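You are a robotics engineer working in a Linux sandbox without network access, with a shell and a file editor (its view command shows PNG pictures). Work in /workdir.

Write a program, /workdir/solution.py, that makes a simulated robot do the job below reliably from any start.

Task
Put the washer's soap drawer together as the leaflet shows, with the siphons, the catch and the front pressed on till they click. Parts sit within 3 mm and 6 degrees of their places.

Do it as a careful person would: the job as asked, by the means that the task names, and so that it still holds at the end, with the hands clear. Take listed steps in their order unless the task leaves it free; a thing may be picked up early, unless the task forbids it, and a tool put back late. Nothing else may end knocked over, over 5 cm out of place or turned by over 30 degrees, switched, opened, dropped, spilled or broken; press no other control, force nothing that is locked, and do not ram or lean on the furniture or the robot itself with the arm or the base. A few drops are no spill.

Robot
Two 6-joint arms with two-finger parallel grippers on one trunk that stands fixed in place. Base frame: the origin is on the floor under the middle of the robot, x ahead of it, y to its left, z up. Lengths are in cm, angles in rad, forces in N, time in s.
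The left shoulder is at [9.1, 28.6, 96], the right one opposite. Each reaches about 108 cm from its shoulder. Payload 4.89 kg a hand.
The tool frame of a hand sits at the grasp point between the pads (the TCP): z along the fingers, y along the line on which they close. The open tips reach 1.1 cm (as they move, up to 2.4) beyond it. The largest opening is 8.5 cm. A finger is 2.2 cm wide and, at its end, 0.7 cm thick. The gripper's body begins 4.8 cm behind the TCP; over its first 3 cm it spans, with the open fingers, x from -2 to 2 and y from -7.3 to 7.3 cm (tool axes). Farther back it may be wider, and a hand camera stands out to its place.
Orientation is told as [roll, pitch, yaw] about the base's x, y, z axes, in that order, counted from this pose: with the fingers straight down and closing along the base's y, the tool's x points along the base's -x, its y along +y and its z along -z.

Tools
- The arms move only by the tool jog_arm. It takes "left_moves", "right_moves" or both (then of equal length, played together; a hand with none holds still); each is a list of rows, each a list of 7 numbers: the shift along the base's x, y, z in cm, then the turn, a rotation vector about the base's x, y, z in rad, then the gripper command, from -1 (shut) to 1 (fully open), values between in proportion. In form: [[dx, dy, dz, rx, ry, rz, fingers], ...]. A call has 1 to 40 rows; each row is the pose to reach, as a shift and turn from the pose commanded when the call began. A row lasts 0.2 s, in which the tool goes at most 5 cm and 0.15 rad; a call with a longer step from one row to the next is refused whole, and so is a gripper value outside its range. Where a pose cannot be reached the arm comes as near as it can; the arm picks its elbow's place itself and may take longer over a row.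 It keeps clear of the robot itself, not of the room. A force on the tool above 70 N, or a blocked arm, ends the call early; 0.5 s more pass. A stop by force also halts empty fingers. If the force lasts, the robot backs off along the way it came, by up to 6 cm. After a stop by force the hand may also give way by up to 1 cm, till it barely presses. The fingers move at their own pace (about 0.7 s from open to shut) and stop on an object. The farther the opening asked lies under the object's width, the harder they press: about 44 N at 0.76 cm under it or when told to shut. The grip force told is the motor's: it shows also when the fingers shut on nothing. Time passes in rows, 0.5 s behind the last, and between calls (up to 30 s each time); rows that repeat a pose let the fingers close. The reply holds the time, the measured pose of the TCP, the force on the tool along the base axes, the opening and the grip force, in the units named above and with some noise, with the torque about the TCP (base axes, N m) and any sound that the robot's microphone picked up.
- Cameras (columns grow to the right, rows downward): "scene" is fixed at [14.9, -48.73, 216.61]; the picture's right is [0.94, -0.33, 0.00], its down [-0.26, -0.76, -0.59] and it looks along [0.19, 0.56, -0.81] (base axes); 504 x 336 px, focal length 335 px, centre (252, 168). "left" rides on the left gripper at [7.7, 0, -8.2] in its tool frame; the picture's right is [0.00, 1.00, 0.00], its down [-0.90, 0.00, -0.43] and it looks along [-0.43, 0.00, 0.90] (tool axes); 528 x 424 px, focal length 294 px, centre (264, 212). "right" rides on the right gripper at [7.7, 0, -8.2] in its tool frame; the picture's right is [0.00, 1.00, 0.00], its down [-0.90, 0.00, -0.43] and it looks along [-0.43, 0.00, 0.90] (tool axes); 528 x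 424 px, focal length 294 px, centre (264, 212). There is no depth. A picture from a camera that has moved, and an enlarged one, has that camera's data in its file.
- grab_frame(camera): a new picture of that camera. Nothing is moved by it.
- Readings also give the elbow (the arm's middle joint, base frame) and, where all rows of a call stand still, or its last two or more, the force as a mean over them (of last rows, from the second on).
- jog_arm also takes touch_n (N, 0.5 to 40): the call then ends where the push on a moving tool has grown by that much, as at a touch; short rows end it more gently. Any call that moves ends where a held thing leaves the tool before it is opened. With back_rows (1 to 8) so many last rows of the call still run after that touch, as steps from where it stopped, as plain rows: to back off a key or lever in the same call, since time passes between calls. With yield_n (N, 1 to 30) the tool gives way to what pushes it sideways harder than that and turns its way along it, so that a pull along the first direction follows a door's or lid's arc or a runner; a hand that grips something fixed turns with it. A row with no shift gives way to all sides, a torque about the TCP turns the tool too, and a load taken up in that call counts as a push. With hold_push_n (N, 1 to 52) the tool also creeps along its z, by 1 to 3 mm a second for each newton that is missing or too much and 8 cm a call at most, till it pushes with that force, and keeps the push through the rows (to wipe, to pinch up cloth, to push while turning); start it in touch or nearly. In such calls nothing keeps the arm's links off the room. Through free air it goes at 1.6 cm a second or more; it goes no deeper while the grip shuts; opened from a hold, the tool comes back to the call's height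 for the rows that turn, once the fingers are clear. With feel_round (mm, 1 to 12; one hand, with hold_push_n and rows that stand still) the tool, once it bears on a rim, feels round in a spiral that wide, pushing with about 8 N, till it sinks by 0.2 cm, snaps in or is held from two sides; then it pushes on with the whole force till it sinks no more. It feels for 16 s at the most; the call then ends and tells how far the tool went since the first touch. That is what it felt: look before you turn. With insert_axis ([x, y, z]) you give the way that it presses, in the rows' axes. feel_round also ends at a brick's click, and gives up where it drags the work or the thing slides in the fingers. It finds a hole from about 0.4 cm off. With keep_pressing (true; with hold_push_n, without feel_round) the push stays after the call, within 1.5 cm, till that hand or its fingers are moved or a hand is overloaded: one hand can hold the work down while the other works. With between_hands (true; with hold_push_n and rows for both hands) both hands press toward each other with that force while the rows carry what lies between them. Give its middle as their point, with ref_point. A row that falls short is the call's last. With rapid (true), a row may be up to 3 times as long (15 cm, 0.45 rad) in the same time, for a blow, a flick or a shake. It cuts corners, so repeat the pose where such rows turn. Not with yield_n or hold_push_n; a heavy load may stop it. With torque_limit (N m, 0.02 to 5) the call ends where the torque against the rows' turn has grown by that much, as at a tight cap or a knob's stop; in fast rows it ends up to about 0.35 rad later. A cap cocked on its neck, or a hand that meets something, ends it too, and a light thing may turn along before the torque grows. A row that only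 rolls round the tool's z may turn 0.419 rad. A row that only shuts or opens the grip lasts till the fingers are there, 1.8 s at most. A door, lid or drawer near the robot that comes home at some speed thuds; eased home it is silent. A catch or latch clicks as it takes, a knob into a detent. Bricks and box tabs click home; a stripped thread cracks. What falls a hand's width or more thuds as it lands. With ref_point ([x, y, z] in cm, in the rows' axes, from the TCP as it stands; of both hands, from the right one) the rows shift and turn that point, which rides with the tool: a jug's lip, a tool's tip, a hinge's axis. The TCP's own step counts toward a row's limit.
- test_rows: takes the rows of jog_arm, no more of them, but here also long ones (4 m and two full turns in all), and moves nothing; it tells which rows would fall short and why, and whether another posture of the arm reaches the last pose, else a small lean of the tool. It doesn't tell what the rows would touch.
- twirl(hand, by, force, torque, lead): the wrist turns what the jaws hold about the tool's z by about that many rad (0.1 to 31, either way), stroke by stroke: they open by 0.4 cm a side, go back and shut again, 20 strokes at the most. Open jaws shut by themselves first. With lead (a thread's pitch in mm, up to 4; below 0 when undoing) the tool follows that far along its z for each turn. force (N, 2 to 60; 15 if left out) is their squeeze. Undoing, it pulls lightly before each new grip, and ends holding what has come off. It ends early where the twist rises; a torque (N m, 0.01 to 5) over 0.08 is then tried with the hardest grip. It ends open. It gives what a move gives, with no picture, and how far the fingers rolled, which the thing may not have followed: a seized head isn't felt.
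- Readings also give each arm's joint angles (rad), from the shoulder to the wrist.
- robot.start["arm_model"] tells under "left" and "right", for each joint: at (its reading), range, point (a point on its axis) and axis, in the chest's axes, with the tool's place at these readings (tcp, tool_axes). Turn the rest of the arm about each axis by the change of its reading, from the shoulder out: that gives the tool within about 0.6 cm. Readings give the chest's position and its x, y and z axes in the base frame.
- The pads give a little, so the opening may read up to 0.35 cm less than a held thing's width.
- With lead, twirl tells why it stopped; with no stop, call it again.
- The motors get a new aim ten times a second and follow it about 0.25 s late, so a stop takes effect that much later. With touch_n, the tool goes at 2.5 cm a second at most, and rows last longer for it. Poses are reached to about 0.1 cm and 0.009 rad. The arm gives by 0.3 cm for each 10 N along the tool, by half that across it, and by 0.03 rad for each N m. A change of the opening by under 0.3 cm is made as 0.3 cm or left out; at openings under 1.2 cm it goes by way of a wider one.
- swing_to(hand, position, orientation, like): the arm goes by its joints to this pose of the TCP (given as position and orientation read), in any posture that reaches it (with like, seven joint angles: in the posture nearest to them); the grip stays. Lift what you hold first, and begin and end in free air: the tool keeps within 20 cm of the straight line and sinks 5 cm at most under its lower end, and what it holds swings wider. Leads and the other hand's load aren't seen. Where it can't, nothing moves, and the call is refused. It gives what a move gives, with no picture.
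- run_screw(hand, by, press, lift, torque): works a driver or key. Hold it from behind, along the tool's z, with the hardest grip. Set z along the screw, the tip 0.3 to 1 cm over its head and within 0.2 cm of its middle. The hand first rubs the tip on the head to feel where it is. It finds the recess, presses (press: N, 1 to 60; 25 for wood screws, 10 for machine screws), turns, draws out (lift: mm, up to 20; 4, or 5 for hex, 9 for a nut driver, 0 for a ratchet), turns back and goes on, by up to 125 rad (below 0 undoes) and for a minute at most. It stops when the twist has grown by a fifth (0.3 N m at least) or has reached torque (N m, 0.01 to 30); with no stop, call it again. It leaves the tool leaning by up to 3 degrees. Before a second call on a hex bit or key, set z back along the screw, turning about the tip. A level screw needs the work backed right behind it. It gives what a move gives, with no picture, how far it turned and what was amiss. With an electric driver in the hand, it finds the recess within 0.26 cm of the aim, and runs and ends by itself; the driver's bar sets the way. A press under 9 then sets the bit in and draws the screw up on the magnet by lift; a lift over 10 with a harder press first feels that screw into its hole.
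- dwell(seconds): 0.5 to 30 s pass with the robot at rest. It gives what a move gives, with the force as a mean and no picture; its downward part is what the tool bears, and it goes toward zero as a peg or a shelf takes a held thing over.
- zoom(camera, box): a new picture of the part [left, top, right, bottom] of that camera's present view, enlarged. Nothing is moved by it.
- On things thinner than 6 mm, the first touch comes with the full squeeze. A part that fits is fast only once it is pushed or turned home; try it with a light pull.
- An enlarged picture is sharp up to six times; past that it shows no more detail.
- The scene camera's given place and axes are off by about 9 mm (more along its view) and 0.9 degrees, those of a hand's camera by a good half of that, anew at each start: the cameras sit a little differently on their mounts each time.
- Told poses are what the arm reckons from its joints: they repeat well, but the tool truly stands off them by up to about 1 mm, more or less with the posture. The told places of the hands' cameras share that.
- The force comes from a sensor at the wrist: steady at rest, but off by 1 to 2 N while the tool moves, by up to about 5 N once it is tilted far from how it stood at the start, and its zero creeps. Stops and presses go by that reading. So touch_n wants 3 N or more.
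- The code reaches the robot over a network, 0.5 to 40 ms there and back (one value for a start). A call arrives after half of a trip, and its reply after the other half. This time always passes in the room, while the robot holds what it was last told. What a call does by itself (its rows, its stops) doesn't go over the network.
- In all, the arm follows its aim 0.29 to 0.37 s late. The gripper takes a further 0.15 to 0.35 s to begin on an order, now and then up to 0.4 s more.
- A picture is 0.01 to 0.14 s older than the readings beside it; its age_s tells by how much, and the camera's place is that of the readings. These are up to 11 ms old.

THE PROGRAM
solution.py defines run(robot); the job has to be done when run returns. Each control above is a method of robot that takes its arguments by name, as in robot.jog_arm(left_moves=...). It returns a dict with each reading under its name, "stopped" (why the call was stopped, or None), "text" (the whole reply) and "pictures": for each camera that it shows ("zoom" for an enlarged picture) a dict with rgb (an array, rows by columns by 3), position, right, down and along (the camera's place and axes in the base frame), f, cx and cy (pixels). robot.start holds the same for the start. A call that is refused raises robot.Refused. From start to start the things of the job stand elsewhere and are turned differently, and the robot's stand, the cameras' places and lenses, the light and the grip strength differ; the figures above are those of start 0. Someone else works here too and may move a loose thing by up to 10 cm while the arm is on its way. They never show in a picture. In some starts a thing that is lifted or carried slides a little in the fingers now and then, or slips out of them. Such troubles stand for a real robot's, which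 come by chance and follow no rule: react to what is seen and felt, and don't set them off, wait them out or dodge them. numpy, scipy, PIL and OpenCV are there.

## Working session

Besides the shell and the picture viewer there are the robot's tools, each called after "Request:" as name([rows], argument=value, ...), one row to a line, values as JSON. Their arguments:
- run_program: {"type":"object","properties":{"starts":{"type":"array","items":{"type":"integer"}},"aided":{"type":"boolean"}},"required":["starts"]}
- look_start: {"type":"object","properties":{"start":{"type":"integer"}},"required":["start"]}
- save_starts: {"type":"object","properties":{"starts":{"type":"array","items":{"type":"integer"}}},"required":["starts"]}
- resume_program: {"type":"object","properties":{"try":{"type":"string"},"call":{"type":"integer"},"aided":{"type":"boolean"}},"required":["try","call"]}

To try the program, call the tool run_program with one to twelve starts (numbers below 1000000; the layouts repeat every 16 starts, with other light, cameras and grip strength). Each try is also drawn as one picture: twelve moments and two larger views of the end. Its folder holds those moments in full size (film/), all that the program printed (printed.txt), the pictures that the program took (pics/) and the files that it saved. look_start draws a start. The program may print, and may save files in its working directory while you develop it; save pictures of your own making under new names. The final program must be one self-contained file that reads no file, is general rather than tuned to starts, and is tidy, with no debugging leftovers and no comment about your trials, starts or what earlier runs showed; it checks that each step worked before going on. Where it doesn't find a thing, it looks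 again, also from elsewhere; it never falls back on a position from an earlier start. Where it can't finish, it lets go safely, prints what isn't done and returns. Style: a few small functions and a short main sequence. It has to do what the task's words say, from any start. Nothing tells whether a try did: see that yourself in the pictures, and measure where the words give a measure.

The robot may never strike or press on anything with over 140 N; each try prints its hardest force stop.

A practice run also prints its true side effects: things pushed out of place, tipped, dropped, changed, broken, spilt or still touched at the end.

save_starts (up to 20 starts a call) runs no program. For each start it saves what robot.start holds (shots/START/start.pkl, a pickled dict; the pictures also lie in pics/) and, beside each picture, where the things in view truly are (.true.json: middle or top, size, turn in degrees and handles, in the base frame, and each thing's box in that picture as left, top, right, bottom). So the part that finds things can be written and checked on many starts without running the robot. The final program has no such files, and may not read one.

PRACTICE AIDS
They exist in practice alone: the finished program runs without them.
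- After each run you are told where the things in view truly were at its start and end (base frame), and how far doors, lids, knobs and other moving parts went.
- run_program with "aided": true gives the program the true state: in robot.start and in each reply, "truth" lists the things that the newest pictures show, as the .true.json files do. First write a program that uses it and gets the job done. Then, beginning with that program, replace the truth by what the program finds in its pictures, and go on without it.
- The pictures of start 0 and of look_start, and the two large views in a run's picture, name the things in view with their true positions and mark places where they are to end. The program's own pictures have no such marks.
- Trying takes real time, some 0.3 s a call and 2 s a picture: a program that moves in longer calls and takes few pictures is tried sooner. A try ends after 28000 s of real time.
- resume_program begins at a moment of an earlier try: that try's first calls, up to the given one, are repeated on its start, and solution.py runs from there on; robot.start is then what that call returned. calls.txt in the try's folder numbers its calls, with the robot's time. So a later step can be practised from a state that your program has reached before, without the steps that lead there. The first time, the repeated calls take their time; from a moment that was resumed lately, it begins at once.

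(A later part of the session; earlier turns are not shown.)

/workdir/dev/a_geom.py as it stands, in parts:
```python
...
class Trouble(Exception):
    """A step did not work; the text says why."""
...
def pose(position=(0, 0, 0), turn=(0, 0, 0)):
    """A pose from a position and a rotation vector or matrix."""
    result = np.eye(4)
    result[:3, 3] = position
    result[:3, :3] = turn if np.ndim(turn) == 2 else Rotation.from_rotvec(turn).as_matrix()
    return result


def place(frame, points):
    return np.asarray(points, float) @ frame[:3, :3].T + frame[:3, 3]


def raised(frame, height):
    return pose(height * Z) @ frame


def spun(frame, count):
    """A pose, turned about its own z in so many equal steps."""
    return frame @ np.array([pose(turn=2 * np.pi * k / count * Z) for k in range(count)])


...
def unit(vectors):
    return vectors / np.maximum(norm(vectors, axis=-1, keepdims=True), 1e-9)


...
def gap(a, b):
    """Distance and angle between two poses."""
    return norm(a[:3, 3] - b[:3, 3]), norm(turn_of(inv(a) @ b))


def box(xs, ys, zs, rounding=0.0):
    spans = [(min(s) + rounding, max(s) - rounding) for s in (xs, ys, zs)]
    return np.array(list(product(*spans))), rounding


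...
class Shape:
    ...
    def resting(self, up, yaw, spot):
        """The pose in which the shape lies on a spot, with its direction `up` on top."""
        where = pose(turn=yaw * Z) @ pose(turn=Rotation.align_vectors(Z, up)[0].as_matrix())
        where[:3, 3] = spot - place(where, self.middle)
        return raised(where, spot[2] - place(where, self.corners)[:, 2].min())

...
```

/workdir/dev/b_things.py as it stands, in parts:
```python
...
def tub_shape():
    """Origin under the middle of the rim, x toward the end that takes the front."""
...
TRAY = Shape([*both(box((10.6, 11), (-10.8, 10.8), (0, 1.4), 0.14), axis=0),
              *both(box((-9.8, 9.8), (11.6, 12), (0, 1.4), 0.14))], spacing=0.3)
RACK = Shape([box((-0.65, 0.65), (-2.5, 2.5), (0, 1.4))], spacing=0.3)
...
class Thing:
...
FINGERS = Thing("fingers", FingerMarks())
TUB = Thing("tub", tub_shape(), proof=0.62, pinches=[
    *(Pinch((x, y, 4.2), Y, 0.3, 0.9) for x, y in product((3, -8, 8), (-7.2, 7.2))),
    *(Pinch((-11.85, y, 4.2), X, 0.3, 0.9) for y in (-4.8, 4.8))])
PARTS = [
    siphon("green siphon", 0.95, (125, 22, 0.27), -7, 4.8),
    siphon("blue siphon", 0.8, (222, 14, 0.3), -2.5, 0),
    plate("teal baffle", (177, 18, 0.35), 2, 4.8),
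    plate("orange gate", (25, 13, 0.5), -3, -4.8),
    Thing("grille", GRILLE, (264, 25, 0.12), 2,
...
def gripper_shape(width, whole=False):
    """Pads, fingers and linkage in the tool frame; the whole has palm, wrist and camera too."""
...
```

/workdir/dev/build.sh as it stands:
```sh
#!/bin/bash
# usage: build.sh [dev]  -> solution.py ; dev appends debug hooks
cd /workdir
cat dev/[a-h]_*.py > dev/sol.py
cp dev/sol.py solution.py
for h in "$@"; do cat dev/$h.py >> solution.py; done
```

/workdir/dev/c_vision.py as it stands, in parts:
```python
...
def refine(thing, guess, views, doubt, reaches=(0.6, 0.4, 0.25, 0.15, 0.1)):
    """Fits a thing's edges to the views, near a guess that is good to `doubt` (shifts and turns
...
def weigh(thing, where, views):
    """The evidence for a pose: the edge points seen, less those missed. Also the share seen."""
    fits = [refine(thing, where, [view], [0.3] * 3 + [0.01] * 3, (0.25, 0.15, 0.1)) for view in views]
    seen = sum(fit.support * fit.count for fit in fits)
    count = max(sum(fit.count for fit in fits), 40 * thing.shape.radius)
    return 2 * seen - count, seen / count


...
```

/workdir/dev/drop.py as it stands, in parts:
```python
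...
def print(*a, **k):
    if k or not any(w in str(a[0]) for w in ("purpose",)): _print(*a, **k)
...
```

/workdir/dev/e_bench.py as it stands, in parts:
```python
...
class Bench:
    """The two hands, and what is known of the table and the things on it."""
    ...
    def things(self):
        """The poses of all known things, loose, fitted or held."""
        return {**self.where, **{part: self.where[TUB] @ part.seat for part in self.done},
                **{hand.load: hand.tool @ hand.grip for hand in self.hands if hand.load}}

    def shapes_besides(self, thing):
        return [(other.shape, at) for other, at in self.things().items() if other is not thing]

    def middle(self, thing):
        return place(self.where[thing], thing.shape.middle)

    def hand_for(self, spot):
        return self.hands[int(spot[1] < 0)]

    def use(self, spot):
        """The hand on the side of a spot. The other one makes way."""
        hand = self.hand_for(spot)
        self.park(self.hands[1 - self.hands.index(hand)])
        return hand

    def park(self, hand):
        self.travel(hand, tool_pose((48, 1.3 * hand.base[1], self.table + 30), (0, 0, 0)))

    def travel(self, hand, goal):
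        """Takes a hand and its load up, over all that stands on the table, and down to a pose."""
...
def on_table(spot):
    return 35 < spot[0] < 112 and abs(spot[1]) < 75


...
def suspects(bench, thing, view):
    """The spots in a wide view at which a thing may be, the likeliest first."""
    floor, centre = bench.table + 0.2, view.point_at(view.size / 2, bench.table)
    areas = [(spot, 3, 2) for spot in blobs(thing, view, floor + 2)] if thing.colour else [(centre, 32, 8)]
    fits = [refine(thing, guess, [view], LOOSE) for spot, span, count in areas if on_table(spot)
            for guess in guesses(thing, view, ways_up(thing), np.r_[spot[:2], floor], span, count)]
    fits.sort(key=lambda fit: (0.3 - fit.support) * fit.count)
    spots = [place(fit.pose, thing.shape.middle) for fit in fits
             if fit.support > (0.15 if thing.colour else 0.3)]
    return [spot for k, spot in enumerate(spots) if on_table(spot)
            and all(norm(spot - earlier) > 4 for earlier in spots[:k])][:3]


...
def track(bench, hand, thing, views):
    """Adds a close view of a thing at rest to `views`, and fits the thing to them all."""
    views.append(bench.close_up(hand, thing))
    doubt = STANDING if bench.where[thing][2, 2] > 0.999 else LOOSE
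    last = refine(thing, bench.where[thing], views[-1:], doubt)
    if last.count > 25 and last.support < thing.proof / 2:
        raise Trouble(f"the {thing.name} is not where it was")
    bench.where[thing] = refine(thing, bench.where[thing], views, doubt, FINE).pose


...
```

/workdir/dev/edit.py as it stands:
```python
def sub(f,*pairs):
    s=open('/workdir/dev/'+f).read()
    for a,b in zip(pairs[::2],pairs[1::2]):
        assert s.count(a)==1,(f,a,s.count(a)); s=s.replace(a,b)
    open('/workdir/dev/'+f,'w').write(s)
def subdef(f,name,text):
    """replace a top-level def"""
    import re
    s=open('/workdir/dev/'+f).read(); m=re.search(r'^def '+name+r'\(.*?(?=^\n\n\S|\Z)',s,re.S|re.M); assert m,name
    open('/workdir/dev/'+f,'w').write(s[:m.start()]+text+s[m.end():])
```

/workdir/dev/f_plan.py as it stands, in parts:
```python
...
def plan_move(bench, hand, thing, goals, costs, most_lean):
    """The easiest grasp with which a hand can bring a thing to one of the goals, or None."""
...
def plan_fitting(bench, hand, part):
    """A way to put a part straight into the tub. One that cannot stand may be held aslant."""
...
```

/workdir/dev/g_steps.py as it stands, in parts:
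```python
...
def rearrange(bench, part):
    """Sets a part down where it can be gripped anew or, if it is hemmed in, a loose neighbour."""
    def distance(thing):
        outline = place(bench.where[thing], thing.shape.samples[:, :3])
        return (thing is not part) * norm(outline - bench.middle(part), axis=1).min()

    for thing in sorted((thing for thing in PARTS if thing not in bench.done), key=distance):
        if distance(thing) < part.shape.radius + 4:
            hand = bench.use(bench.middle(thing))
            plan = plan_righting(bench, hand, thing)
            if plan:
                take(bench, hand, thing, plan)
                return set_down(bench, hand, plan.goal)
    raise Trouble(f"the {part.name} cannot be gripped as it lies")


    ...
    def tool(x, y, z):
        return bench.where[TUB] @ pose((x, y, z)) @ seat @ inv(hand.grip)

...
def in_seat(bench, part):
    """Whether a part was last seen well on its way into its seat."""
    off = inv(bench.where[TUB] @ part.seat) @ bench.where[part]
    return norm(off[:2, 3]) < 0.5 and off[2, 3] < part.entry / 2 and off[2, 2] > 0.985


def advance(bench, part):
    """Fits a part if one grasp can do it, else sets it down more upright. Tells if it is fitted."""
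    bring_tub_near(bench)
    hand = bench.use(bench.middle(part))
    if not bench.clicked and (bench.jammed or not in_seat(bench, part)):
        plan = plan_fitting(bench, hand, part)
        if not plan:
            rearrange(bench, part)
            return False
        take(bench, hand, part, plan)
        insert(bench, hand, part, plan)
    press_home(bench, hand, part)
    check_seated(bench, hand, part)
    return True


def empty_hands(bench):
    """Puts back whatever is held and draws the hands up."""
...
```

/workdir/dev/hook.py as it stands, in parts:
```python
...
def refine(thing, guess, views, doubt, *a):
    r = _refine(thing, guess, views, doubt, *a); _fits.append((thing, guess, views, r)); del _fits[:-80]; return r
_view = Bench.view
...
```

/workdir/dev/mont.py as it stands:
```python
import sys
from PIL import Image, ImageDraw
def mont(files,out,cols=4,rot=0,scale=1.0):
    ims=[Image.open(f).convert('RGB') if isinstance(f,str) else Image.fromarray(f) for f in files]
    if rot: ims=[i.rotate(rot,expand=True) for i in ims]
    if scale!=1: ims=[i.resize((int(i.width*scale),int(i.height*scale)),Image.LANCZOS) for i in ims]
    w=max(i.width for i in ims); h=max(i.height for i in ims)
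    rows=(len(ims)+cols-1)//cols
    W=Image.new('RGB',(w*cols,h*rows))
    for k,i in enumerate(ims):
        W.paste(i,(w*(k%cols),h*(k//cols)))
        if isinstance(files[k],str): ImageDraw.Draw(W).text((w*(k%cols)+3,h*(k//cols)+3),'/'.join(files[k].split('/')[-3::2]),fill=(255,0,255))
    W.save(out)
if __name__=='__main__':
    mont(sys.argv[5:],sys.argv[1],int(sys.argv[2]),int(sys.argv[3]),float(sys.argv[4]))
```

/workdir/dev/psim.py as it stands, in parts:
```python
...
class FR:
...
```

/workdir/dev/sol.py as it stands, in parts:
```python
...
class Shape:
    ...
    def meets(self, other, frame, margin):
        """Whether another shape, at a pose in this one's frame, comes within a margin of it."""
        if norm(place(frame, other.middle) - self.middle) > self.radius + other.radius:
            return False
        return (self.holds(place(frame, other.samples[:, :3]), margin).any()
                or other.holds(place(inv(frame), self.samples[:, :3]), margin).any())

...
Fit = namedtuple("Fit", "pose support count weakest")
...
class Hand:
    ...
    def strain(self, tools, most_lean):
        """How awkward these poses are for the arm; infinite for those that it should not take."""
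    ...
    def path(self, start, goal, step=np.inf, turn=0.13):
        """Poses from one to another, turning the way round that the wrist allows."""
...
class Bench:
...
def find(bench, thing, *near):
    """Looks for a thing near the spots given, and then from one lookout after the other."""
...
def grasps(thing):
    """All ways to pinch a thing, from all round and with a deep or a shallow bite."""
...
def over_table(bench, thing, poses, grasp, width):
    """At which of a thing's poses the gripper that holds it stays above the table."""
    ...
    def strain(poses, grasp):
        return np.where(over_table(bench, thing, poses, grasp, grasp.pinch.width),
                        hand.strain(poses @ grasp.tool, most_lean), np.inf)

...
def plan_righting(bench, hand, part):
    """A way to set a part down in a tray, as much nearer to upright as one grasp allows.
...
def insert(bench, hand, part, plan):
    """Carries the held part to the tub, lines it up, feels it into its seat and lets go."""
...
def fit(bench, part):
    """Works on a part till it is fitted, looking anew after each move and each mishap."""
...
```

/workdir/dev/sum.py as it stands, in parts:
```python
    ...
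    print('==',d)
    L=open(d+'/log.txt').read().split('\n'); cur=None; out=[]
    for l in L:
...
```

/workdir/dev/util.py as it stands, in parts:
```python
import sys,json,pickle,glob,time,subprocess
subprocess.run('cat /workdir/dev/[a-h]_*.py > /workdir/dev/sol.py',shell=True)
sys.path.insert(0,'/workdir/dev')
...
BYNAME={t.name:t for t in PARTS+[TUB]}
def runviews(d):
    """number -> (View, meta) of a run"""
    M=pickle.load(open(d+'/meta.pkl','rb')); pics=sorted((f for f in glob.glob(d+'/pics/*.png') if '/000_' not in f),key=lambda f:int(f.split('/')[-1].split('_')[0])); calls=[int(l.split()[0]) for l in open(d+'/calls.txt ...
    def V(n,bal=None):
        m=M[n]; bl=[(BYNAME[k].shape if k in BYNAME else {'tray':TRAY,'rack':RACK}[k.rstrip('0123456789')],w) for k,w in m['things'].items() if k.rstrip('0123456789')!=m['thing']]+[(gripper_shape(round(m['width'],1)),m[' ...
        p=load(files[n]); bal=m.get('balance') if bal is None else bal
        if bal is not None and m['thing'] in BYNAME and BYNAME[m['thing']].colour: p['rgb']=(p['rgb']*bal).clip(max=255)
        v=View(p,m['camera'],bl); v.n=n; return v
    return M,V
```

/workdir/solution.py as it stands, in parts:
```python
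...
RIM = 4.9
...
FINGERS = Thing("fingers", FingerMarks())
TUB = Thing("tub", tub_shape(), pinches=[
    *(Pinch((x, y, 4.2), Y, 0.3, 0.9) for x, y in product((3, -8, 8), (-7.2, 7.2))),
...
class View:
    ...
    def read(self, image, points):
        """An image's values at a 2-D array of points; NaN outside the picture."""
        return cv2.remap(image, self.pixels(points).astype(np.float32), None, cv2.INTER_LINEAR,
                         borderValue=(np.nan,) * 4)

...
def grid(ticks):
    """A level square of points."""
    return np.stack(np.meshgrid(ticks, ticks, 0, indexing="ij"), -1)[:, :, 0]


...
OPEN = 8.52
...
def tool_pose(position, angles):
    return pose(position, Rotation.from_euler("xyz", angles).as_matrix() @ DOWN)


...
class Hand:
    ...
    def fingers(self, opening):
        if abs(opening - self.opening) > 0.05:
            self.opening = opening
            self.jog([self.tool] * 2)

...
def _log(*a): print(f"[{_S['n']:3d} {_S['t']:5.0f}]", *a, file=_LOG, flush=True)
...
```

```bash
cd /workdir/dev; python3 - <<'E'
from edit import *
sub('b_things.py','TUB = Thing("tub", tub_shape(), proof=0.62, pinches=[','TUB = Thing("tub", tub_shape(), pinches=[')
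sub('c_vision.py','''    return 2 * seen - count, seen / count
''','''    return 2 * seen - count, min(seen / count, 1.5 * np.mean([fit.weakest for fit in fits]))
''')
sub('e_bench.py','if last.count > 25 and last.support < thing.proof / 2:','if last.count > 25 and min(last.support, last.weakest) < thing.proof / 2:')
E
cat > /tmp/ex.py <<'E'
import sys,os,re,collections; sys.path.insert(0,'/workdir/dev')
from util import *
G=collections.defaultdict(list)
for d in sorted(glob.glob('/workdir/runs/02[34567]_start*')):
    if not os.path.exists(d+'/meta.pkl') or '261' in d: continue
    M,V=runviews(d); ns=sorted(M)
    for l in open(d+'/log.txt'):
        m=re.match(r'\[\s*(\d+)\s+\d+\] examine (.*?) True .* last (\S+)',l)
        if not m or m[2]=='tray': continue
        n=int(m[1]); i=ns.index(n)
        if i+1>=len(ns) or m[2] not in M[ns[i+1]]['things']: continue
        th=BYNAME[m[2]]; w=M[ns[i+1]]['things'][m[2]]; vs=[V(k) for k in ns[i-2:i+1]]
        fits=[refine(th,w,[v],[.3]*3+[.01]*3,(.25,.15,.1)) for v in vs]
        G[m[2]].append((round(float(np.mean([f.weakest for f in fits])),2),float(m[3]),d[-3:],n))
for k,v in G.items(): print(k,len(v),sorted(v)[:4])
E
python3 /tmp/ex.py | tr -d "'"
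cat > /tmp/why.py <<'E'
import sys,collections; sys.path.insert(0,'/workdir/dev')
from psim import *
d,n,name=sys.argv[1],int(sys.argv[2]),sys.argv[3]
M,V=runviews('/workdir/runs/'+d); n=min(k for k in M if k>n); T=M[n]['things']; b=Bench(FR(0)); part=BYNAME[name]
for k,w in T.items(): b.where[BYNAME.get(k) or Thing(k[:4],{'tray':TRAY,'rack':RACK}[k[:4]])]=w
b.leaflet=b.where[TUB][:3,3]+15*X; w=b.where[part]; print((inv(b.where[TUB])@w).round(2))
hand=b.hand_for(b.middle(part)); C=collections.Counter()
for g in grasps(part):
    t=w@g.tool
    if hand.strain(t,1.02)==np.inf: continue
    why='ok'
    if not over_table(b,part,w,g,g.pinch.width+.8): why='table'
    else:
        for th,at in b.things().items():
            S=gripper_shape(round(g.pinch.width+.8,1),True)
            if S.meets(th.shape,inv(t)@at,0): why=th.name; break
    C[str(g.pinch.point),g.pinch.axis.argmax(),why]+=1
for k in sorted(C): print(k,C[k])
E
python3 /tmp/why.py 027_start256 326 "teal baffle"
```

```text
tub 163 [(0.1, 0.54, 256, 16), (0.61, 0.61, 255, 117), (0.61, 0.73, 106, 255), (0.61, 0.76, 106, 444)]
green siphon 52 [(0.1, 0.84, 105, 257), (0.71, 0.74, 256, 34), (0.84, 0.84, 106, 23), (0.84, 0.86, 109, 23)]
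blue siphon 58 [(0.63, 0.7, 256, 56), (0.77, 0.71, 109, 182), (0.82, 0.79, 106, 184), (0.84, 0.88, 271, 56)]
teal baffle 72 [(0.43, 0.52, 111, 274), (0.44, 0.51, 111, 296), (0.45, 0.51, 111, 246), (0.48, 0.54, 255, 40)]
orange gate 77 [(0.5, 0.59, 217, 47), (0.53, 0.73, 210, 47), (0.59, 0.67, 242, 48), (0.63, 0.69, 241, 48)]
grille 56 [(0.73, 0.81, 105, 58), (0.76, 0.85, 222, 58), (0.82, 0.97, 253, 311), (0.87, 0.92, 112, 465)]
catch 61 [(0.07, 0.71, 105, 549), (0.68, 0.85, 105, 468), (0.7, 0.84, 105, 486), (0.72, 0.91, 105, 531)]
front 72 [(0.65, 0.8, 109, 608), (0.66, 0.77, 229, 75), (0.67, 0.93, 211, 74), (0.68, 0.92, 233, 75)]
[[-0.04  0.18 -0.98  9.77]
 [ 0.68  0.73  0.11 -0.25]
 [ 0.74 -0.66 -0.15  2.76]
 [ 0.    0.    0.    1.  ]]
('(-0.2, 0, 2.9)', np.int64(2), 'ok') 8
('(-0.2, 0, 2.9)', np.int64(2), 'table') 15
('(-0.2, 0, 2.9)', np.int64(2), 'tub') 61
('(0.2, 0, 2.9)', np.int64(2), 'ok') 16
('(0.2, 0, 2.9)', np.int64(2), 'table') 10
('(0.2, 0, 2.9)', np.int64(2), 'tub') 58
```

```bash
cd /workdir/dev; cat >> /tmp/why.py <<'E'
pm=sol.plan_move
def spy(bench,hand,thing,goals,costs,lean):
    print('goals',len(goals),hand.side,goals[0][:3,3],'ups',{tuple(g[2,:3].round(1)) for g in goals}.__len__()); return pm(bench,hand,thing,goals,costs,lean)
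sol.plan_move=spy
b.done=PARTS[:PARTS.index(part)]
for p in b.done: b.where.pop(p)
for h in b.hands: print(h.side,sol.plan_righting(b,h,part))
print([(k,w[:3,3].round()) for k,w in T.items()])
E
python3 /tmp/why.py 027_start256 326 "teal baffle" | tail -22 | cut -c1-300; grep -n "plan teal" ../runs/027_start256/log.txt | head -4; grep -n test_rows ../runs/027_start256/log.txt | head -3
cat > /tmp/c.py <<'E'
import sys; sys.path.insert(0,'/workdir/dev')
from util import *
M,V=runviews('/workdir/runs/023_start105'); ns=sorted(M)
for n,name in((257,'green siphon'),(549,'catch')):
    i=ns.index(n); w=M[ns[i+1]]['things'][name]
    print(n,ns[i+1],[refine(BYNAME[name],w,[V(k)],[.3]*3+[.01]*3,(.25,.15,.1))[1:] for k in ns[i-2:i+1]])
E
python3 /tmp/c.py
```

```text
 [ 0.74 -0.66 -0.15  2.76]
 [ 0.    0.    0.    1.  ]]
('(-0.2, 0, 2.9)', np.int64(2), 'ok') 8
('(-0.2, 0, 2.9)', np.int64(2), 'table') 15
('(-0.2, 0, 2.9)', np.int64(2), 'tub') 61
('(0.2, 0, 2.9)', np.int64(2), 'ok') 16
('(0.2, 0, 2.9)', np.int64(2), 'table') 10
('(0.2, 0, 2.9)', np.int64(2), 'tub') 58
goals 256 left [87.87  41.861 74.642] ups 8
left Plan(grasp=Grasp(tool=array([[-0.831,  0.   , -0.556,  0.949],
       [-0.556,  0.   ,  0.831, -1.121],
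       [ 0.   ,  1.   ,  0.   ,  2.9  ],
       [ 0.   ,  0.   ,  0.   ,  1.   ]]), pinch=Pinch(point=(0.2, 0, 2.9), axis=array([0., 0., 1.]), width=5.8, bite=0.6), cost=np.float64(1.0)), start=array([[ 0.677,  0.729,  0.101, 76.113],
       [ 0.04 , -0.174,  0.984, -6.374],
       [ 0.735, -0.662, -0.147, 76.813],
       [ 0.   ,  0.   ,  0.   ,  1.   ]]), opening=6.6, goal=array([[ 0.011,  0.005, -1.   , 87.885],
       [ 0.928,  0.371,  0.012, 41.825],
       [ 0.371, -0.928,  0.   , 76.552],
       [ 0.   ,  0.   ,  0.   ,  1.   ]]))
goals 4 right [ 91.325 -14.111  78.555] ups 2
right None
[('tub', array([76.,  3., 74.])), ('green siphon', array([81., 10., 74.])), ('blue siphon', array([76.,  6., 74.])), ('teal baffle', array([76., -6., 77.])), ('orange gate', array([95., 50., 74.])), ('grille', array([ 85., -18.,  75.])), ('catch', array([ 85., -29.,  75.])), ('front', array([ 95., -
269:[282   555] plan teal baffle left 0.8s (0, 0, 5.3) [0. 1. 0.] cost 0.00 open 5.4 [ -0.   0. -91.] [ -0.  -0. -90.] goal [81.16  1.46 74.44] up [-0.  0.  1.]
315:[326   644] plan teal baffle 0.5s NONE
316:[326   644] plan teal baffle 0.5s NONE
341:[351   708] plan teal baffle 0.5s NONE
257 260 [(np.float64(0.011764705882352941), 85, np.float64(0.08433734939759036)), (np.float64(0.0), 65, np.float64(0.1016949152542373)), (np.float64(0.0), 50, np.float64(0.125))]
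549 553 [(np.float64(0.05660377358490566), 106, np.float64(0.061224489795918366)), (np.float64(0.0), 108, np.float64(0.07792207792207792)), (np.float64(0.0), 95, np.float64(0.06896551724137931))]
```

```bash
cd /workdir/dev; grep " MB " ../runs/027_start259/log.txt | awk '{if ($NF>p+15) {print; p=$NF}}' | cut -c1-80
python3 - <<'E'
from edit import *
subdef('f_plan.py','plan_righting','''def free_spots(bench, hand, part, others):
    """Up to three spots in the trays that a hand reaches, far from the other things."""
    spots = [spot for thing, at in bench.where.items() if thing.shape is TRAY
             for spot in place(at, grid(np.arange(-8, 8.1)).reshape(-1, 3))
             if hand.strain(tool_pose(spot + 12 * Z, (0, 0, 0)), 0.1) < np.inf]
    spots.sort(key=lambda spot: 0.1 * norm(spot - bench.middle(part)) - others.query(spot[:2])[0])
    return [np.r_[spot[:2], bench.table + 0.4] for spot in spread(spots, 5)[:3]]


def plan_righting(bench, hand, part):
    """A way to set a part down in a tray, as much nearer to upright as one grasp allows, or else
    as it lies. If it has to lie, its top is to point at the robot: so the next grasp can right it."""
    others = KDTree(np.vstack([place(at, shape.samples[:, :3])[:, :2]
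                               for shape, at in bench.shapes_besides(part)]))
    rests = [(rank, up) for rank, group in enumerate([*part.rests, [bench.where[part][2, :3]]])
             for up in group]
    goals, costs = [], []
    for order, spot in enumerate(free_spots(bench, hand, part, others)):
        for (rank, up), k in product(rests, range(16)):
            for goal in spun(part.shape.resting(up, k * np.pi / 8, spot), min(part.spins, 2)):
                if others.query(place(goal, part.shape.corners)[:, :2])[0].min() > 1:
                    top_away = goal[:3, 2] @ unit((spot - hand.base) * (X + Y))
                    turn = gap(goal, bench.where[TUB])[1] * (part.spins == 1)
                    goals += [goal, raised(goal, 0.8)]
                    costs += [10 * rank + order + 2 * top_away + turn + extra for extra in (0, 5)]
    return goals and plan_move(bench, hand, part, np.array(goals), np.array(costs), 1.02)


def plan_for_either(bench, planner, part):
    """A hand and its plan for a part, trying the hand on the part's side first; or two Nones."""
    nearer = bench.hand_for(bench.middle(part))
    for hand in (nearer, bench.other(nearer)):
        bench.park(bench.other(hand))
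        plan = planner(bench, hand, part)
        if plan:
            return hand, plan
    return None, None
''')
sub('a_geom.py','''def box(xs''','''def spread(spots, distance):
    """The spots, without those that lie within a distance of one taken before."""
    taken = []
    for spot in spots:
        if all(norm(spot - earlier) > distance for earlier in taken):
            taken.append(spot)
    return taken


def box(xs''')
sub('e_bench.py','''    return [spot for k, spot in enumerate(spots) if on_table(spot)
            and all(norm(spot - earlier) > 4 for earlier in spots[:k])][:3]
''','''    return spread(filter(on_table, spots), 4)[:3]
''','''    def use(self, spot):
        """The hand on the side of a spot. The other one makes way."""
        hand = self.hand_for(spot)
        self.park(self.hands[1 - self.hands.index(hand)])
        return hand
''','''    def other(self, hand):
        return self.hands[1 - self.hands.index(hand)]

    def use(self, spot):
        """The hand on the side of a spot. The other one makes way."""
        hand = self.hand_for(spot)
        self.park(self.other(hand))
        return hand
''')
sub('g_steps.py','''            hand = bench.use(bench.middle(thing))
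            plan = plan_righting(bench, hand, thing)
''','''            hand, plan = plan_for_either(bench, plan_righting, thing)
''','''    hand = bench.use(bench.middle(part))
    if not bench.clicked and (bench.jammed or not in_seat(bench, part)):
        plan = plan_fitting(bench, hand, part)
''','''    if bench.clicked or (in_seat(bench, part) and not bench.jammed):
        hand = bench.use(bench.middle(part))
    else:
        hand, plan = plan_for_either(bench, plan_fitting, part)
''')
E
cat > droptub.py <<'E'


# ---- practice only: let parts fall once above the tub, and go on after a failure
_rng = np.random.default_rng()
_dropped = set()
_insert = insert
def insert(bench, hand, part, plan):
    if part in _dropped or part.name not in _DROP: return _insert(bench, hand, part, plan)
    _dropped.add(part)
    seat = inv(bench.where[TUB]) @ plan.goal
    end = bench.where[TUB] @ pose((3, 0, RIM + 3.5 - seat[2, 3])) @ seat @ inv(hand.grip)
    start = raised(hand.tool, end[2, 3] - hand.tool[2, 3])
    way = [t for t in hand.path(start, hand.nearer(end), 0.5) if (abs(place(inv(bench.where[TUB]), t[:3, 3])[:2]) < (12, 7)).all()] or [hand.nearer(end)]
    goal = way[_rng.integers(len(way))] if _rng.random() < .7 else way[-1]
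    bench.travel(hand, hand.nearer(pose(_rng.normal(0, .7, 3) * (X + Y)) @ goal @ pose(turn=_rng.uniform(-.12, .12, 3))))
    _log("DROP", part.name, hand.tool[:3, 3]); hand.load = None; hand.fingers(OPEN)
    raise Trouble("dropped on purpose")
_fit = fit
def fit(bench, part):
    try: _fit(bench, part)
    except Trouble as t: print("FAILED", t); empty_hands(bench); bench.done.append(part); bench.where.pop(part)
_print = print; _said = set()
def print(*a, **k):
    if k or ("purpose" not in str(a[0]) and a[0] not in _said): _print(*a, **k)
    if not k: _said.add(a[0])
ATTEMPTS = 7
_DROP = [p.name for p in _rng.permutation(PARTS[:6])[:4]]
E
./build.sh hook droptub; python3 -c "import ast;ast.parse(open('/workdir/solution.py').read())"; time python3 psim.py 2>&1 | tail -3; tail -12 psim.py
```

```text
[  6    13] find tub MB 104 104
[ 17    39] find green siphon MB 150 194
[153   378] advance green siphon MB 185 251
[282   552] advance orange gate MB 270 270
[298   573] insert orange gate MB 286 286
[311   594] press_home orange gate MB 307 307
[334   628] insert grille MB 334 334
[352   649] press_home grille MB 355 355
[370   675] empty_hands MB 379 379
[389   719] find catch MB 162 450
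    rng=np.random.default_rng(1); N=int(sys.argv[2])
                                        ~~~~~~~~^^^
IndexError: list index out of range
                if th is PARTS[4] and .5<u[2]<.99: g=th.shape.resting(Z,yaw_of(g),np.r_[place(g,th.shape.middle)[:2],74.4])
                if th is PARTS[5] and abs(u[1])>.3 and abs(u[1])<.99: g=th.shape.resting(Z if u[2]>0 else np.sign(u[1])*Y,yaw_of(g),np.r_[place(g,th.shape.middle)[:2],74.4])
                if th is PARTS[5] and .9<abs(u[0])<.99: g=th.shape.resting(X if u[0]>0 else Z,yaw_of(g),np.r_[place(g,th.shape.middle)[:2],74.4])
                b.where[th]=g; log.append(('' if th is part else th.name[:4])+','.join('%.1f'%x for x in u).replace('-0.0','0').replace('0.0','0')+('^' if lift>.1 else '')); break
        else: return 99,log+['NOPLAN']
    return 98,log
if __name__=='__main__':
    rng=np.random.default_rng(1); N=int(sys.argv[2])
    for k in map(int,sys.argv[1].split(',')):
        for up in STABLE[k-(k in(1,3))]:
            t=time.time(); R=[(n,trial(n,k,up,rng)) for n in rng.permutation(16)[:N]]; R=[(n,r) for n,r in R if r]
            print(PARTS[k].name,np.round(up,1),'steps',[r[0] for n,r in R],f'{time.time()-t:.0f}s',[(int(n),r[1]) for n,r in R if r[0]>3][:2],'| eg',R[0][1][1],flush=True)
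real	0m0.520s
user	0m0.683s
sys	0m0.033s
```

```bash
cd /workdir/dev; sed -i 's/del _fits\[:-80\]/del _fits[:-3]/' hook.py; ./build.sh hook droptub
```

```text
(no output)
```

Request:
run_program(starts=[256,261,274,276,279,281,283,286], aided=true)

```text
start 256: the program ran to its end; ended at 1985 s after 1064 calls; force stops 0; side effects: none; picture: runs/028_start256/film.png
truly, at the start (base frame, cm): dispenser drawer tub middle [91.1, 6.5, 76.5], turned -107.0 degrees; orange gate middle [95.2, 49.8, 77.3], turned -91.0 degrees; teal baffle middle [95.1, 39.8, 77.3], turned -91.0 degrees; softener grille middle [85.3, -18.3, 75.7], turned -91.0 degrees; blue siphon middle [83.7, 49.9, 77.1], turned -91.0 degrees; green siphon middle [83.6, 39.9, 77.1], turned -91.0 degrees; release catch middle [85.1, -28.6, 75.2], turned -91.0 degrees; drawer front middle [95.1, -23.5, 77.8], turned 179.0 degrees; siphon tray middle [89.2, 44.9, 74.9], turned -91.0 degrees
truly, at the end (base frame, cm): dispenser drawer tub middle [77.7, 2.3, 76.5], turned -88.0 degrees; orange gate middle [72.8, 5.6, 77.3], turned 92.0 degrees; teal baffle middle [82.6, 0.9, 77.3], turned -88.0 degrees; softener grille middle [78.0, -6.1, 78.9], turned -88.0 degrees; blue siphon middle [77.6, 5.2, 77.1], turned 71.0 degrees; green siphon middle [82.3, 9.9, 77.1], turned -130.0 degrees; release catch middle [77.4, 11.1, 78.6], turned -88.0 degrees; drawer front middle [78.2, -10.9, 77.4], turned -88.0 degrees
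green siphon: the tub is not where it was
blue siphon: the blue siphon has shifted in the fingers
blue siphon: the blue siphon cannot be gripped as it lies
teal baffle: the fingers met something on the way to the teal baffle
teal baffle: the teal baffle has shifted in the fingers
The drawer is put together.

start 261: the program ran to its end; ended at 1699 s after 836 calls; force stops 0; side effects: none; picture: runs/028_start261/film.png
truly, at the start (base frame, cm): dispenser drawer tub middle [89.9, 3.5, 76.5], turned -71.0 degrees; orange gate middle [87.8, 39.1, 77.3], turned -97.0 degrees; teal baffle middle [86.6, 29.2, 77.3], turned -97.0 degrees; softener grille middle [80.2, -23.2, 75.7], turned -93.0 degrees; blue siphon middle [76.4, 40.5, 77.1], turned -97.0 degrees; green siphon middle [75.2, 30.5, 77.1], turned -97.0 degrees; release catch middle [79.7, -33.4, 75.2], turned -93.0 degrees; drawer front middle [89.9, -28.7, 77.8], turned 177.0 degrees; siphon tray middle [81.3, 34.8, 74.9], turned -97.0 degrees; drawer front tray middle [84.9, -28.4, 74.7], turned -93.0 degrees
truly, at the end (base frame, cm): dispenser drawer tub middle [79.9, 3.5, 76.5], turned -70.0 degrees; orange gate middle [74.3, 5.1, 77.3], turned -70.0 degrees; teal baffle middle [86.2, 0.2, 74.8], turned -70.0 degrees; softener grille middle [82.8, -4.3, 78.9], turned -70.0 degrees; blue siphon middle [78.9, 6.2, 77.1], turned -117.0 degrees; green siphon middle [81.9, 12.1, 77.1], turned 141.0 degrees; release catch middle [79.0, 9.1, 76.8], turned 101.0 degrees; drawer front middle [84.4, -8.9, 77.4], turned -70.0 degrees
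teal baffle: the teal baffle cannot be gripped as it lies
teal baffle: the teal baffle is nowhere to be seen
FAILED the teal baffle could not be fitted
catch: the catch cannot be gripped as it lies
The drawer is put together.

start 274: the program ran to its end; ended at 1381 s after 726 calls; force stops 0; side effects: none; picture: runs/028_start274/film.png
truly, at the start (base frame, cm): dispenser drawer tub middle [78.4, 4.2, 76.5], turned -86.0 degrees; orange gate middle [77.9, 38.5, 77.3], turned -97.0 degrees; teal baffle middle [76.7, 28.6, 77.3], turned -97.0 degrees; softener grille middle [67.7, -27.7, 75.7], turned -67.0 degrees; blue siphon middle [66.4, 39.8, 77.1], turned -97.0 degrees; green siphon middle [65.3, 29.9, 77.1], turned -97.0 degrees; release catch middle [71.7, -37.2, 75.2], turned -67.0 degrees; drawer front middle [78.8, -28.5, 77.8], turned -157.0 degrees; siphon tray middle [71.3, 34.2, 74.9], turned -97.0 degrees; drawer front tray middle [74.2, -30.4, 74.7], turned -67.0 degrees
truly, at the end (base frame, cm): dispenser drawer tub middle [70.0, 3.8, 76.5], turned -84.0 degrees; orange gate middle [64.9, 6.7, 77.3], turned 96.0 degrees; teal baffle middle [74.9, 2.7, 77.3], turned -84.0 degrees; softener grille middle [71.0, -4.5, 78.9], turned -84.0 degrees; blue siphon middle [69.7, 6.7, 77.1], turned 5.0 degrees; green siphon middle [74.0, 11.7, 77.1], turned -113.0 degrees; release catch middle [69.7, 8.7, 76.8], turned 7.0 degrees; drawer front middle [71.4, -9.4, 77.4], turned -84.0 degrees; siphon tray middle [71.3, 34.2, 74.9], turned -97.0 degrees
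green siphon: the tub is not where it was
catch: the catch cannot be gripped as it lies
FAILED the catch could not be fitted
The drawer is put together.

start 276: the program ran to its end; ended at 1411 s after 751 calls; force stops 0; side effects: none; picture: runs/028_start276/film.png
truly, at the start (base frame, cm): dispenser drawer tub middle [74.1, -8.4, 76.5], turned -87.0 degrees; orange gate middle [73.5, 25.7, 77.3], turned -77.0 degrees; teal baffle middle [75.7, 15.9, 77.3], turned -77.0 degrees; softener grille middle [64.3, -42.3, 75.7], turned -97.0 degrees; blue siphon middle [62.3, 23.1, 77.1], turned -77.0 degrees; green siphon middle [64.5, 13.4, 77.1], turned -77.0 degrees; release catch middle [63.0, -52.5, 75.2], turned -97.0 degrees; drawer front middle [73.6, -48.5, 77.8], turned 173.0 degrees; siphon tray middle [68.7, 19.5, 74.9], turned -77.0 degrees; drawer front tray middle [68.7, -47.9, 74.7], turned -97.0 degrees
truly, at the end (base frame, cm): dispenser drawer tub middle [74.4, -8.4, 76.5], turned -87.0 degrees; orange gate middle [69.4, -5.2, 77.3], turned -87.0 degrees; teal baffle middle [79.2, -9.7, 77.3], turned 93.0 degrees; softener grille middle [74.8, -16.6, 78.9], turned -87.0 degrees; blue siphon middle [74.2, -2.8, 75.4], turned -157.0 degrees; green siphon middle [78.8, -0.7, 77.1], turned 39.0 degrees; drawer front middle [75.0, -21.6, 77.4], turned -87.0 degrees; drawer front tray middle [68.7, -47.9, 74.7], turned -97.0 degrees
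blue siphon: the blue siphon cannot be gripped as it lies
FAILED the blue siphon could not be fitted
orange gate: the orange gate is not where it was
The drawer is put together.

start 279: the program ran to its end; ended at 2756 s after 1485 calls; force stops 0; side effects: none; picture: runs/028_start279/film.png
truly, at the start (base frame, cm): dispenser drawer tub middle [85.8, -4.1, 76.5], turned -94.0 degrees; orange gate middle [88.4, 35.0, 77.3], turned -75.0 degrees; teal baffle middle [91.0, 25.3, 77.3], turned -75.0 degrees; softener grille middle [79.4, -36.3, 75.7], turned -80.0 degrees; blue siphon middle [77.3, 32.0, 77.1], turned -75.0 degrees; green siphon middle [79.9, 22.4, 77.1], turned -75.0 degrees; release catch middle [81.1, -46.5, 75.2], turned -80.0 degrees; drawer front middle [90.0, -39.5, 77.8], turned -170.0 degrees; siphon tray middle [83.9, 28.6, 74.9], turned -75.0 degrees; drawer front tray middle [85.1, -40.4, 74.7], turned -80.0 degrees
truly, at the end (base frame, cm): dispenser drawer tub middle [76.6, -2.6, 76.5], turned -95.0 degrees; teal baffle middle [81.2, -4.6, 77.3], turned -95.0 degrees; softener grille middle [75.9, -10.8, 78.9], turned -95.0 degrees; blue siphon middle [76.8, 0.3, 77.1], turned -95.0 degrees; green siphon middle [82.0, 4.4, 77.1], turned -57.0 degrees; release catch middle [80.9, -46.1, 75.2], turned -83.0 degrees; drawer front middle [75.4, -15.8, 77.4], turned -95.0 degrees
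green siphon: the tub is not where it was
orange gate: the orange gate cannot be gripped as it lies
orange gate: the orange gate is nowhere to be seen
FAILED the orange gate could not be fitted
catch: the catch does not go in
The drawer is put together.

start 281: the program ran to its end; ended at 1299 s after 740 calls; force stops 0; side effects: none; picture: runs/028_start281/film.png
truly, at the start (base frame, cm): dispenser drawer tub middle [84.1, 3.4, 76.5], turned -101.0 degrees; orange gate middle [82.9, 40.6, 77.3], turned -77.0 degrees; teal baffle middle [85.2, 30.9, 77.3], turned -77.0 degrees; softener grille middle [73.4, -22.2, 75.7], turned -91.0 degrees; blue siphon middle [71.7, 38.0, 77.1], turned -77.0 degrees; green siphon middle [74.0, 28.2, 77.1], turned -77.0 degrees; release catch middle [73.2, -32.5, 75.2], turned -91.0 degrees; drawer front middle [83.2, -27.4, 77.8], turned 179.0 degrees; siphon tray middle [78.2, 34.4, 74.9], turned -77.0 degrees; drawer front tray middle [78.3, -27.3, 74.7], turned -91.0 degrees
truly, at the end (base frame, cm): dispenser drawer tub middle [74.2, 1.5, 76.5], turned -99.0 degrees; orange gate middle [70.0, 5.6, 77.3], turned -99.0 degrees; teal baffle middle [78.7, -0.8, 77.3], turned -99.0 degrees; softener grille middle [72.9, -6.8, 78.9], turned -99.0 degrees; blue siphon middle [74.7, 4.3, 77.1], turned -113.0 degrees; green siphon middle [80.1, 8.0, 77.1], turned -110.0 degrees; release catch middle [75.6, 10.2, 78.6], turned -99.0 degrees; drawer front middle [72.1, -11.6, 77.4], turned -99.0 degrees
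green siphon: the tub is not where it was
The drawer is put together.

start 283: the program ran to its end; ended at 2256 s after 951 calls; force stops 0; side effects: none; picture: runs/028_start283/film.png
truly, at the start (base frame, cm): dispenser drawer tub middle [77.6, -9.1, 76.5], turned -104.0 degrees; orange gate middle [80.3, 28.8, 77.3], turned -98.0 degrees; teal baffle middle [78.9, 18.9, 77.3], turned -98.0 degrees; softener grille middle [69.1, -41.6, 75.7], turned -87.0 degrees; blue siphon middle [68.9, 30.4, 77.1], turned -98.0 degrees; green siphon middle [67.5, 20.5, 77.1], turned -98.0 degrees; release catch middle [69.7, -51.9, 75.2], turned -87.0 degrees; drawer front middle [79.3, -46.0, 77.8], turned -177.0 degrees; siphon tray middle [73.6, 24.7, 74.9], turned -98.0 degrees; drawer front tray middle [74.3, -46.3, 74.7], turned -87.0 degrees
truly, at the end (base frame, cm): dispenser drawer tub middle [74.6, -7.4, 76.5], turned -105.0 degrees; orange gate middle [77.5, -1.4, 77.3], turned 169.0 degrees; teal baffle middle [78.8, -10.1, 77.3], turned -105.0 degrees; softener grille middle [72.5, -15.5, 78.9], turned -105.0 degrees; blue siphon middle [72.8, -12.6, 75.4], turned 147.0 degrees; drawer front middle [71.3, -20.2, 77.4], turned -105.0 degrees; drawer front tray middle [74.3, -46.3, 74.7], turned -87.0 degrees
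blue siphon: the blue siphon cannot be gripped as it lies
FAILED the blue siphon could not be fitted
teal baffle: the fingers met something on the way to the teal baffle
orange gate: the orange gate is nowhere to be seen
catch: the catch is nowhere to be seen
The drawer is put together.

start 286: the program ran to its end; ended at 1689 s after 887 calls; force stops 0; side effects: none; picture: runs/028_start286/film.png
truly, at the start (base frame, cm): dispenser drawer tub middle [88.3, -0.8, 76.5], turned -88.0 degrees; orange gate middle [93.1, 35.9, 77.3], turned -97.0 degrees; teal baffle middle [91.8, 26.0, 77.3], turned -97.0 degrees; softener grille middle [82.5, -28.3, 75.7], turned -103.0 degrees; blue siphon middle [81.7, 37.4, 77.1], turned -97.0 degrees; green siphon middle [80.4, 27.5, 77.1], turned -97.0 degrees; release catch middle [80.3, -38.3, 75.2], turned -103.0 degrees; drawer front middle [91.1, -35.4, 77.8], turned 167.0 degrees; siphon tray middle [86.5, 31.7, 74.9], turned -97.0 degrees
truly, at the end (base frame, cm): dispenser drawer tub middle [78.9, -1.3, 76.5], turned -88.0 degrees; orange gate middle [74.0, 2.0, 77.3], turned -88.0 degrees; teal baffle middle [102.0, -1.8, 74.4], turned -6.0 degrees; softener grille middle [79.2, -9.5, 78.9], turned -89.0 degrees; blue siphon middle [78.9, 1.6, 77.1], turned -142.0 degrees; green siphon middle [83.5, 6.2, 77.1], turned -123.0 degrees; release catch middle [78.5, 5.1, 75.5], turned 91.0 degrees; drawer front middle [79.3, -14.5, 77.4], turned -88.0 degrees
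teal baffle: the teal baffle cannot be gripped as it lies
FAILED the teal baffle could not be fitted
grille: the fingers did not close on the grille
catch: the catch cannot be gripped as it lies
The drawer is put together.
```

```bash
cd /workdir; cat > dev/dsum.py <<'E'
import sys,re
for d in sys.argv[1:]:
    out=[];cur=None;tub=None
    import numpy as np
    for l in open(d+'/log.txt'):
        b=l[l.find(']')+2:].rstrip(); n=l[1:l.find(']')].split()[0]
        if 'examine tub True' in b or 'track tub' in b:
            m=re.search(r'\[([^\]]*)\] yaw (\S+)',b); tub=np.array(m[1].split(),float),np.radians(float(m[2]))
        if b.startswith('DROP'): cur=[f'{d[-3:]}/{n} {b.split()[1][:6]}:']; out.append(cur)
        if b.startswith('check '):
            if cur: cur.append('OK')
            cur=None
        if cur is None: continue
        key=cur[0].split()[1][:-1]
        if b.startswith('advance') and key not in b: cur.append('FAILED'); cur=None; continue
        if b.startswith('examine') and key in b[:24]:
            if 'False' in b: s='x'
            else:
                m=re.search(r'last (\S+) \[([^\]]*)\] yaw (\S+) up \[([^\]]*)\]',b); p=np.array(m[2].split(),float)-tub[0]; c,s_=np.cos(tub[1]),np.sin(tub[1])
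                s=f'({p[0]*c+p[1]*s_+.4:.1f},{-p[0]*s_+p[1]*c:.1f},{p[2]+2.52:.1f})'+','.join('%.1f'%float(x) for x in m[4].split()).replace('-0.0','0').replace('0.0','0')
                e=re.search(r'ERR \[([^\]]*)\]',b)
                if e and np.linalg.norm(np.array(e[1].split(),float))>.5: s+='ERR'
            if len(cur)<7: cur.append(s)
        if 'TROUBLE' in b and 'purpose' not in b:
            t=b.split()[2]+'!'
            if cur[-1]!=t: cur.append(t)
        if b.startswith('set_down'): cur.append('set')
    for o in out: print(' '.join(o)[:230])
E
python3 dev/dsum.py runs/028_start*; grep -h -B3 "tub is not where" runs/028*/log.txt | grep -v jog | cut -c1-200; grep -h maxrss runs/028*/log.txt
```

```text
256/182 green: (-4.3,5.0,3.1)0,0,1.0 OK
256/279 blue: (-7.3,0.9,3.5)0,0.5,0.8 track_load! set (-7.4,1.1,3.4)0.5,0,0.9 track_load! set advance! OK
256/481 teal: (-4.5,3.3,3.7)-0.1,-0.1,1.0 take! (-4.8,3.3,3.1)0,0.1,1.0 track_load! set (-4.7,3.4,3.2)-0.1,-0.1,1.0 OK
256/624 orange: (5.9,0.1,2.0)0.8,-0.6,0 set (27.6,11.6,1.0)1.0,0,0.1 set (27.5,11.6,1.0)1.0,0,0.1 set set OK
261/129 green: (-0.2,5.6,1.2)1.0,0,-0.1 set (-27.8,7.0,1.3)1.0,0,-0.1 set (-27.6,7.1,2.9)0,0,1.0 OK
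261/380 teal: (5.8,4.8,1.8)-0.9,-0.1,-0.4ERR advance! x x x find! FAILED
261/538 orange: (2.0,-17.1,0.3)1.0,0,0.1 OK
261/656 catch: (-5.1,1.2,2.6)1.0,0,0 advance! (-5.0,1.1,2.6)0.9,0,-0.3 advance! (-5.1,1.1,2.7)1.0,0,0 advance! FAILED
274/184 blue: (-2.1,1.1,1.7)1.0,0,-0.1 set (-28.2,-0.1,1.6)1.0,0,-0.1 set (-28.4,-0.1,3.3)0,0,1.0 OK
274/405 orange: x (-3.8,-4.8,3.1)-0.5,0,0.8 OK
274/483 grille: (16.1,0.6,0.7)0,0,1.0 OK
274/569 catch: (-4.6,0.0,3.2)0.8,0,0.6ERR advance! (-4.6,-0.0,3.2)0.8,0,0.6ERR advance! x (-4.7,0.0,3.3)0.8,0,0.6ERR advance! FAILED
276/108 green: (-15.7,3.0,1.7)1.0,0,0.2 set (-24.0,-7.1,2.6)0,0,1.0 OK
276/273 blue: (-5.3,0.1,1.2)1.0,0,-0.1 advance! (-5.3,0.1,1.2)1.0,0,-0.1 advance! (-5.3,0.1,1.2)1.0,0,-0.1 advance! FAILED
276/408 teal: (-6.3,14.2,2.7)0,0,-1.0ERR set (-28.3,-5.7,0.5)1.0,0,0.2 OK
276/603 grille: (18.6,-2.4,1.2)0,0,1.0 OK
279/180 green: (-4.0,5.2,3.1)0,0,1.0 OK
279/276 blue: (0.8,0.6,3.4)0,0,1.0 OK
279/397 orange: x x x (-11.1,-0.1,2.2)0.1,0.1,1.0ERR advance! x find! advance! find! FAILED
279/653 grille: (9.7,-0.0,3.6)-0.3,0,-0.9ERR set (32.9,7.3,1.5)0,0,1.0 OK
281/147 green: (-4.3,4.4,3.0)0,0,1.0 track! set (-5.3,4.6,2.9)-0.1,-0.1,1.0 OK
281/284 blue: x (1.0,0.7,2.9)-0.1,0.2,1.0ERR OK
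281/421 orange: (2.9,-14.4,0.3)1.0,0,0.1 set (-28.7,-3.6,0.6)1.0,0,0.1 OK
281/541 grille: (11.4,0.8,3.8)0,0,-1.0ERR set (24.3,3.9,1.4)0,0,1.0 OK
283/160 blue: x (6.0,-0.4,1.1)1.0,0,-0.1 advance! (6.0,-0.4,1.1)1.0,0,-0.1 advance! (5.9,-0.4,1.1)1.0,0,-0.1 advance! FAILED
283/305 teal: (-18.6,4.7,1.4)1.0,-0.1,-0.1 take! (-18.6,4.6,1.5)1.0,-0.1,-0.1 take! (-18.8,4.6,1.5)1.0,-0.1,-0.1 set OK
283/495 orange: x x x x find! x find! FAILED
283/661 catch: x x x x x x find! FAILED
286/161 blue: (-8.0,-0.4,5.4)-1.0,0,0.2 set (-30.8,4.9,3.0)0,0,1.0 OK
286/291 teal: (1.5,22.9,0.4)1.0,0,0.1 advance! (1.5,22.9,0.3)1.0,0,0.1 advance! (1.5,22.8,0.5)1.0,0,0.1 advance! FAILED
286/499 grille: (19.4,0.6,3.3)0,0.4,0.9ERR take! (19.0,1.3,1.3)0,0.4,-0.9 set (28.4,2.4,1.6)0,0.8,-0.6 set OK
286/728 catch: (-6.1,-0.0,0.8)0,-0.1,-1.0ERR advance! (-6.0,-0.1,0.9)-0.1,0.1,-1.0ERR advance! (-6.1,-0.1,0.8)0,-0.1,-1.0ERR advance! FAILED
[ 96   197]   track tub 0.86 0.86 single-joint [ 0.  0. -0.] [90.89  6.55 76.6 ] yaw -107.0 up [-0. -0.  1.] ERR [-0.21  0.05  0.1 ] truth yaw -107.0 tilt 0
[ 99   201] TROUBLE in track the tub is not where it was
--
[ 94   191]   track tub 0.89 0.89 single-joint [ 0. -0.  0.] [78.32  4.11 76.56] yaw -86.3 up [0. 0. 1.] ERR [-0.08 -0.09  0.06] truth yaw -86.0 tilt 0
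[ 97   195] TROUBLE in track the tub is not where it was
--
[ 95   186]   track tub 0.92 0.92 single-joint [-0.    0.   -0.01] [85.82 -3.93 76.67] yaw -93.9 up [-0.  0.  1.] ERR [0.02 0.17 0.17] truth yaw -94.0 tilt 0
[ 98   189] TROUBLE in track the tub is not where it was
--
[ 95   193]   track tub 0.91 0.91 single-joint [ 0. -0.  0.] [84.01  3.6  76.55] yaw -100.7 up [-0. -0.  1.] ERR [-0.09  0.2   0.05] truth yaw -101.0 tilt 0
[ 98   196] TROUBLE in track the tub is not where it was
--
[200   383]   load green siphon 0.92 shift(tool) [ 0.1  -0.02 -0.  ] turn [ 0.53 -0.67 -0.  ] [79.65  5.58 85.03] yaw -20.0 up [ 0.01 -0.01  1.  ]
[201   383] TROUBLE in track the tub is not where it was
[1064  1985] maxrss 227 cpu 346.052327832
[836  1699] maxrss 230 cpu 338.363612333
[726  1381] maxrss 218 cpu 258.542764043
[751  1411] maxrss 225 cpu 249.514559147
[1485  2756] maxrss 224 cpu 496.43570611
[740  1299] maxrss 227 cpu 179.204579818
[951  2256] maxrss 225 cpu 512.79100675
[887  1689] maxrss 228 cpu 302.237709194
```

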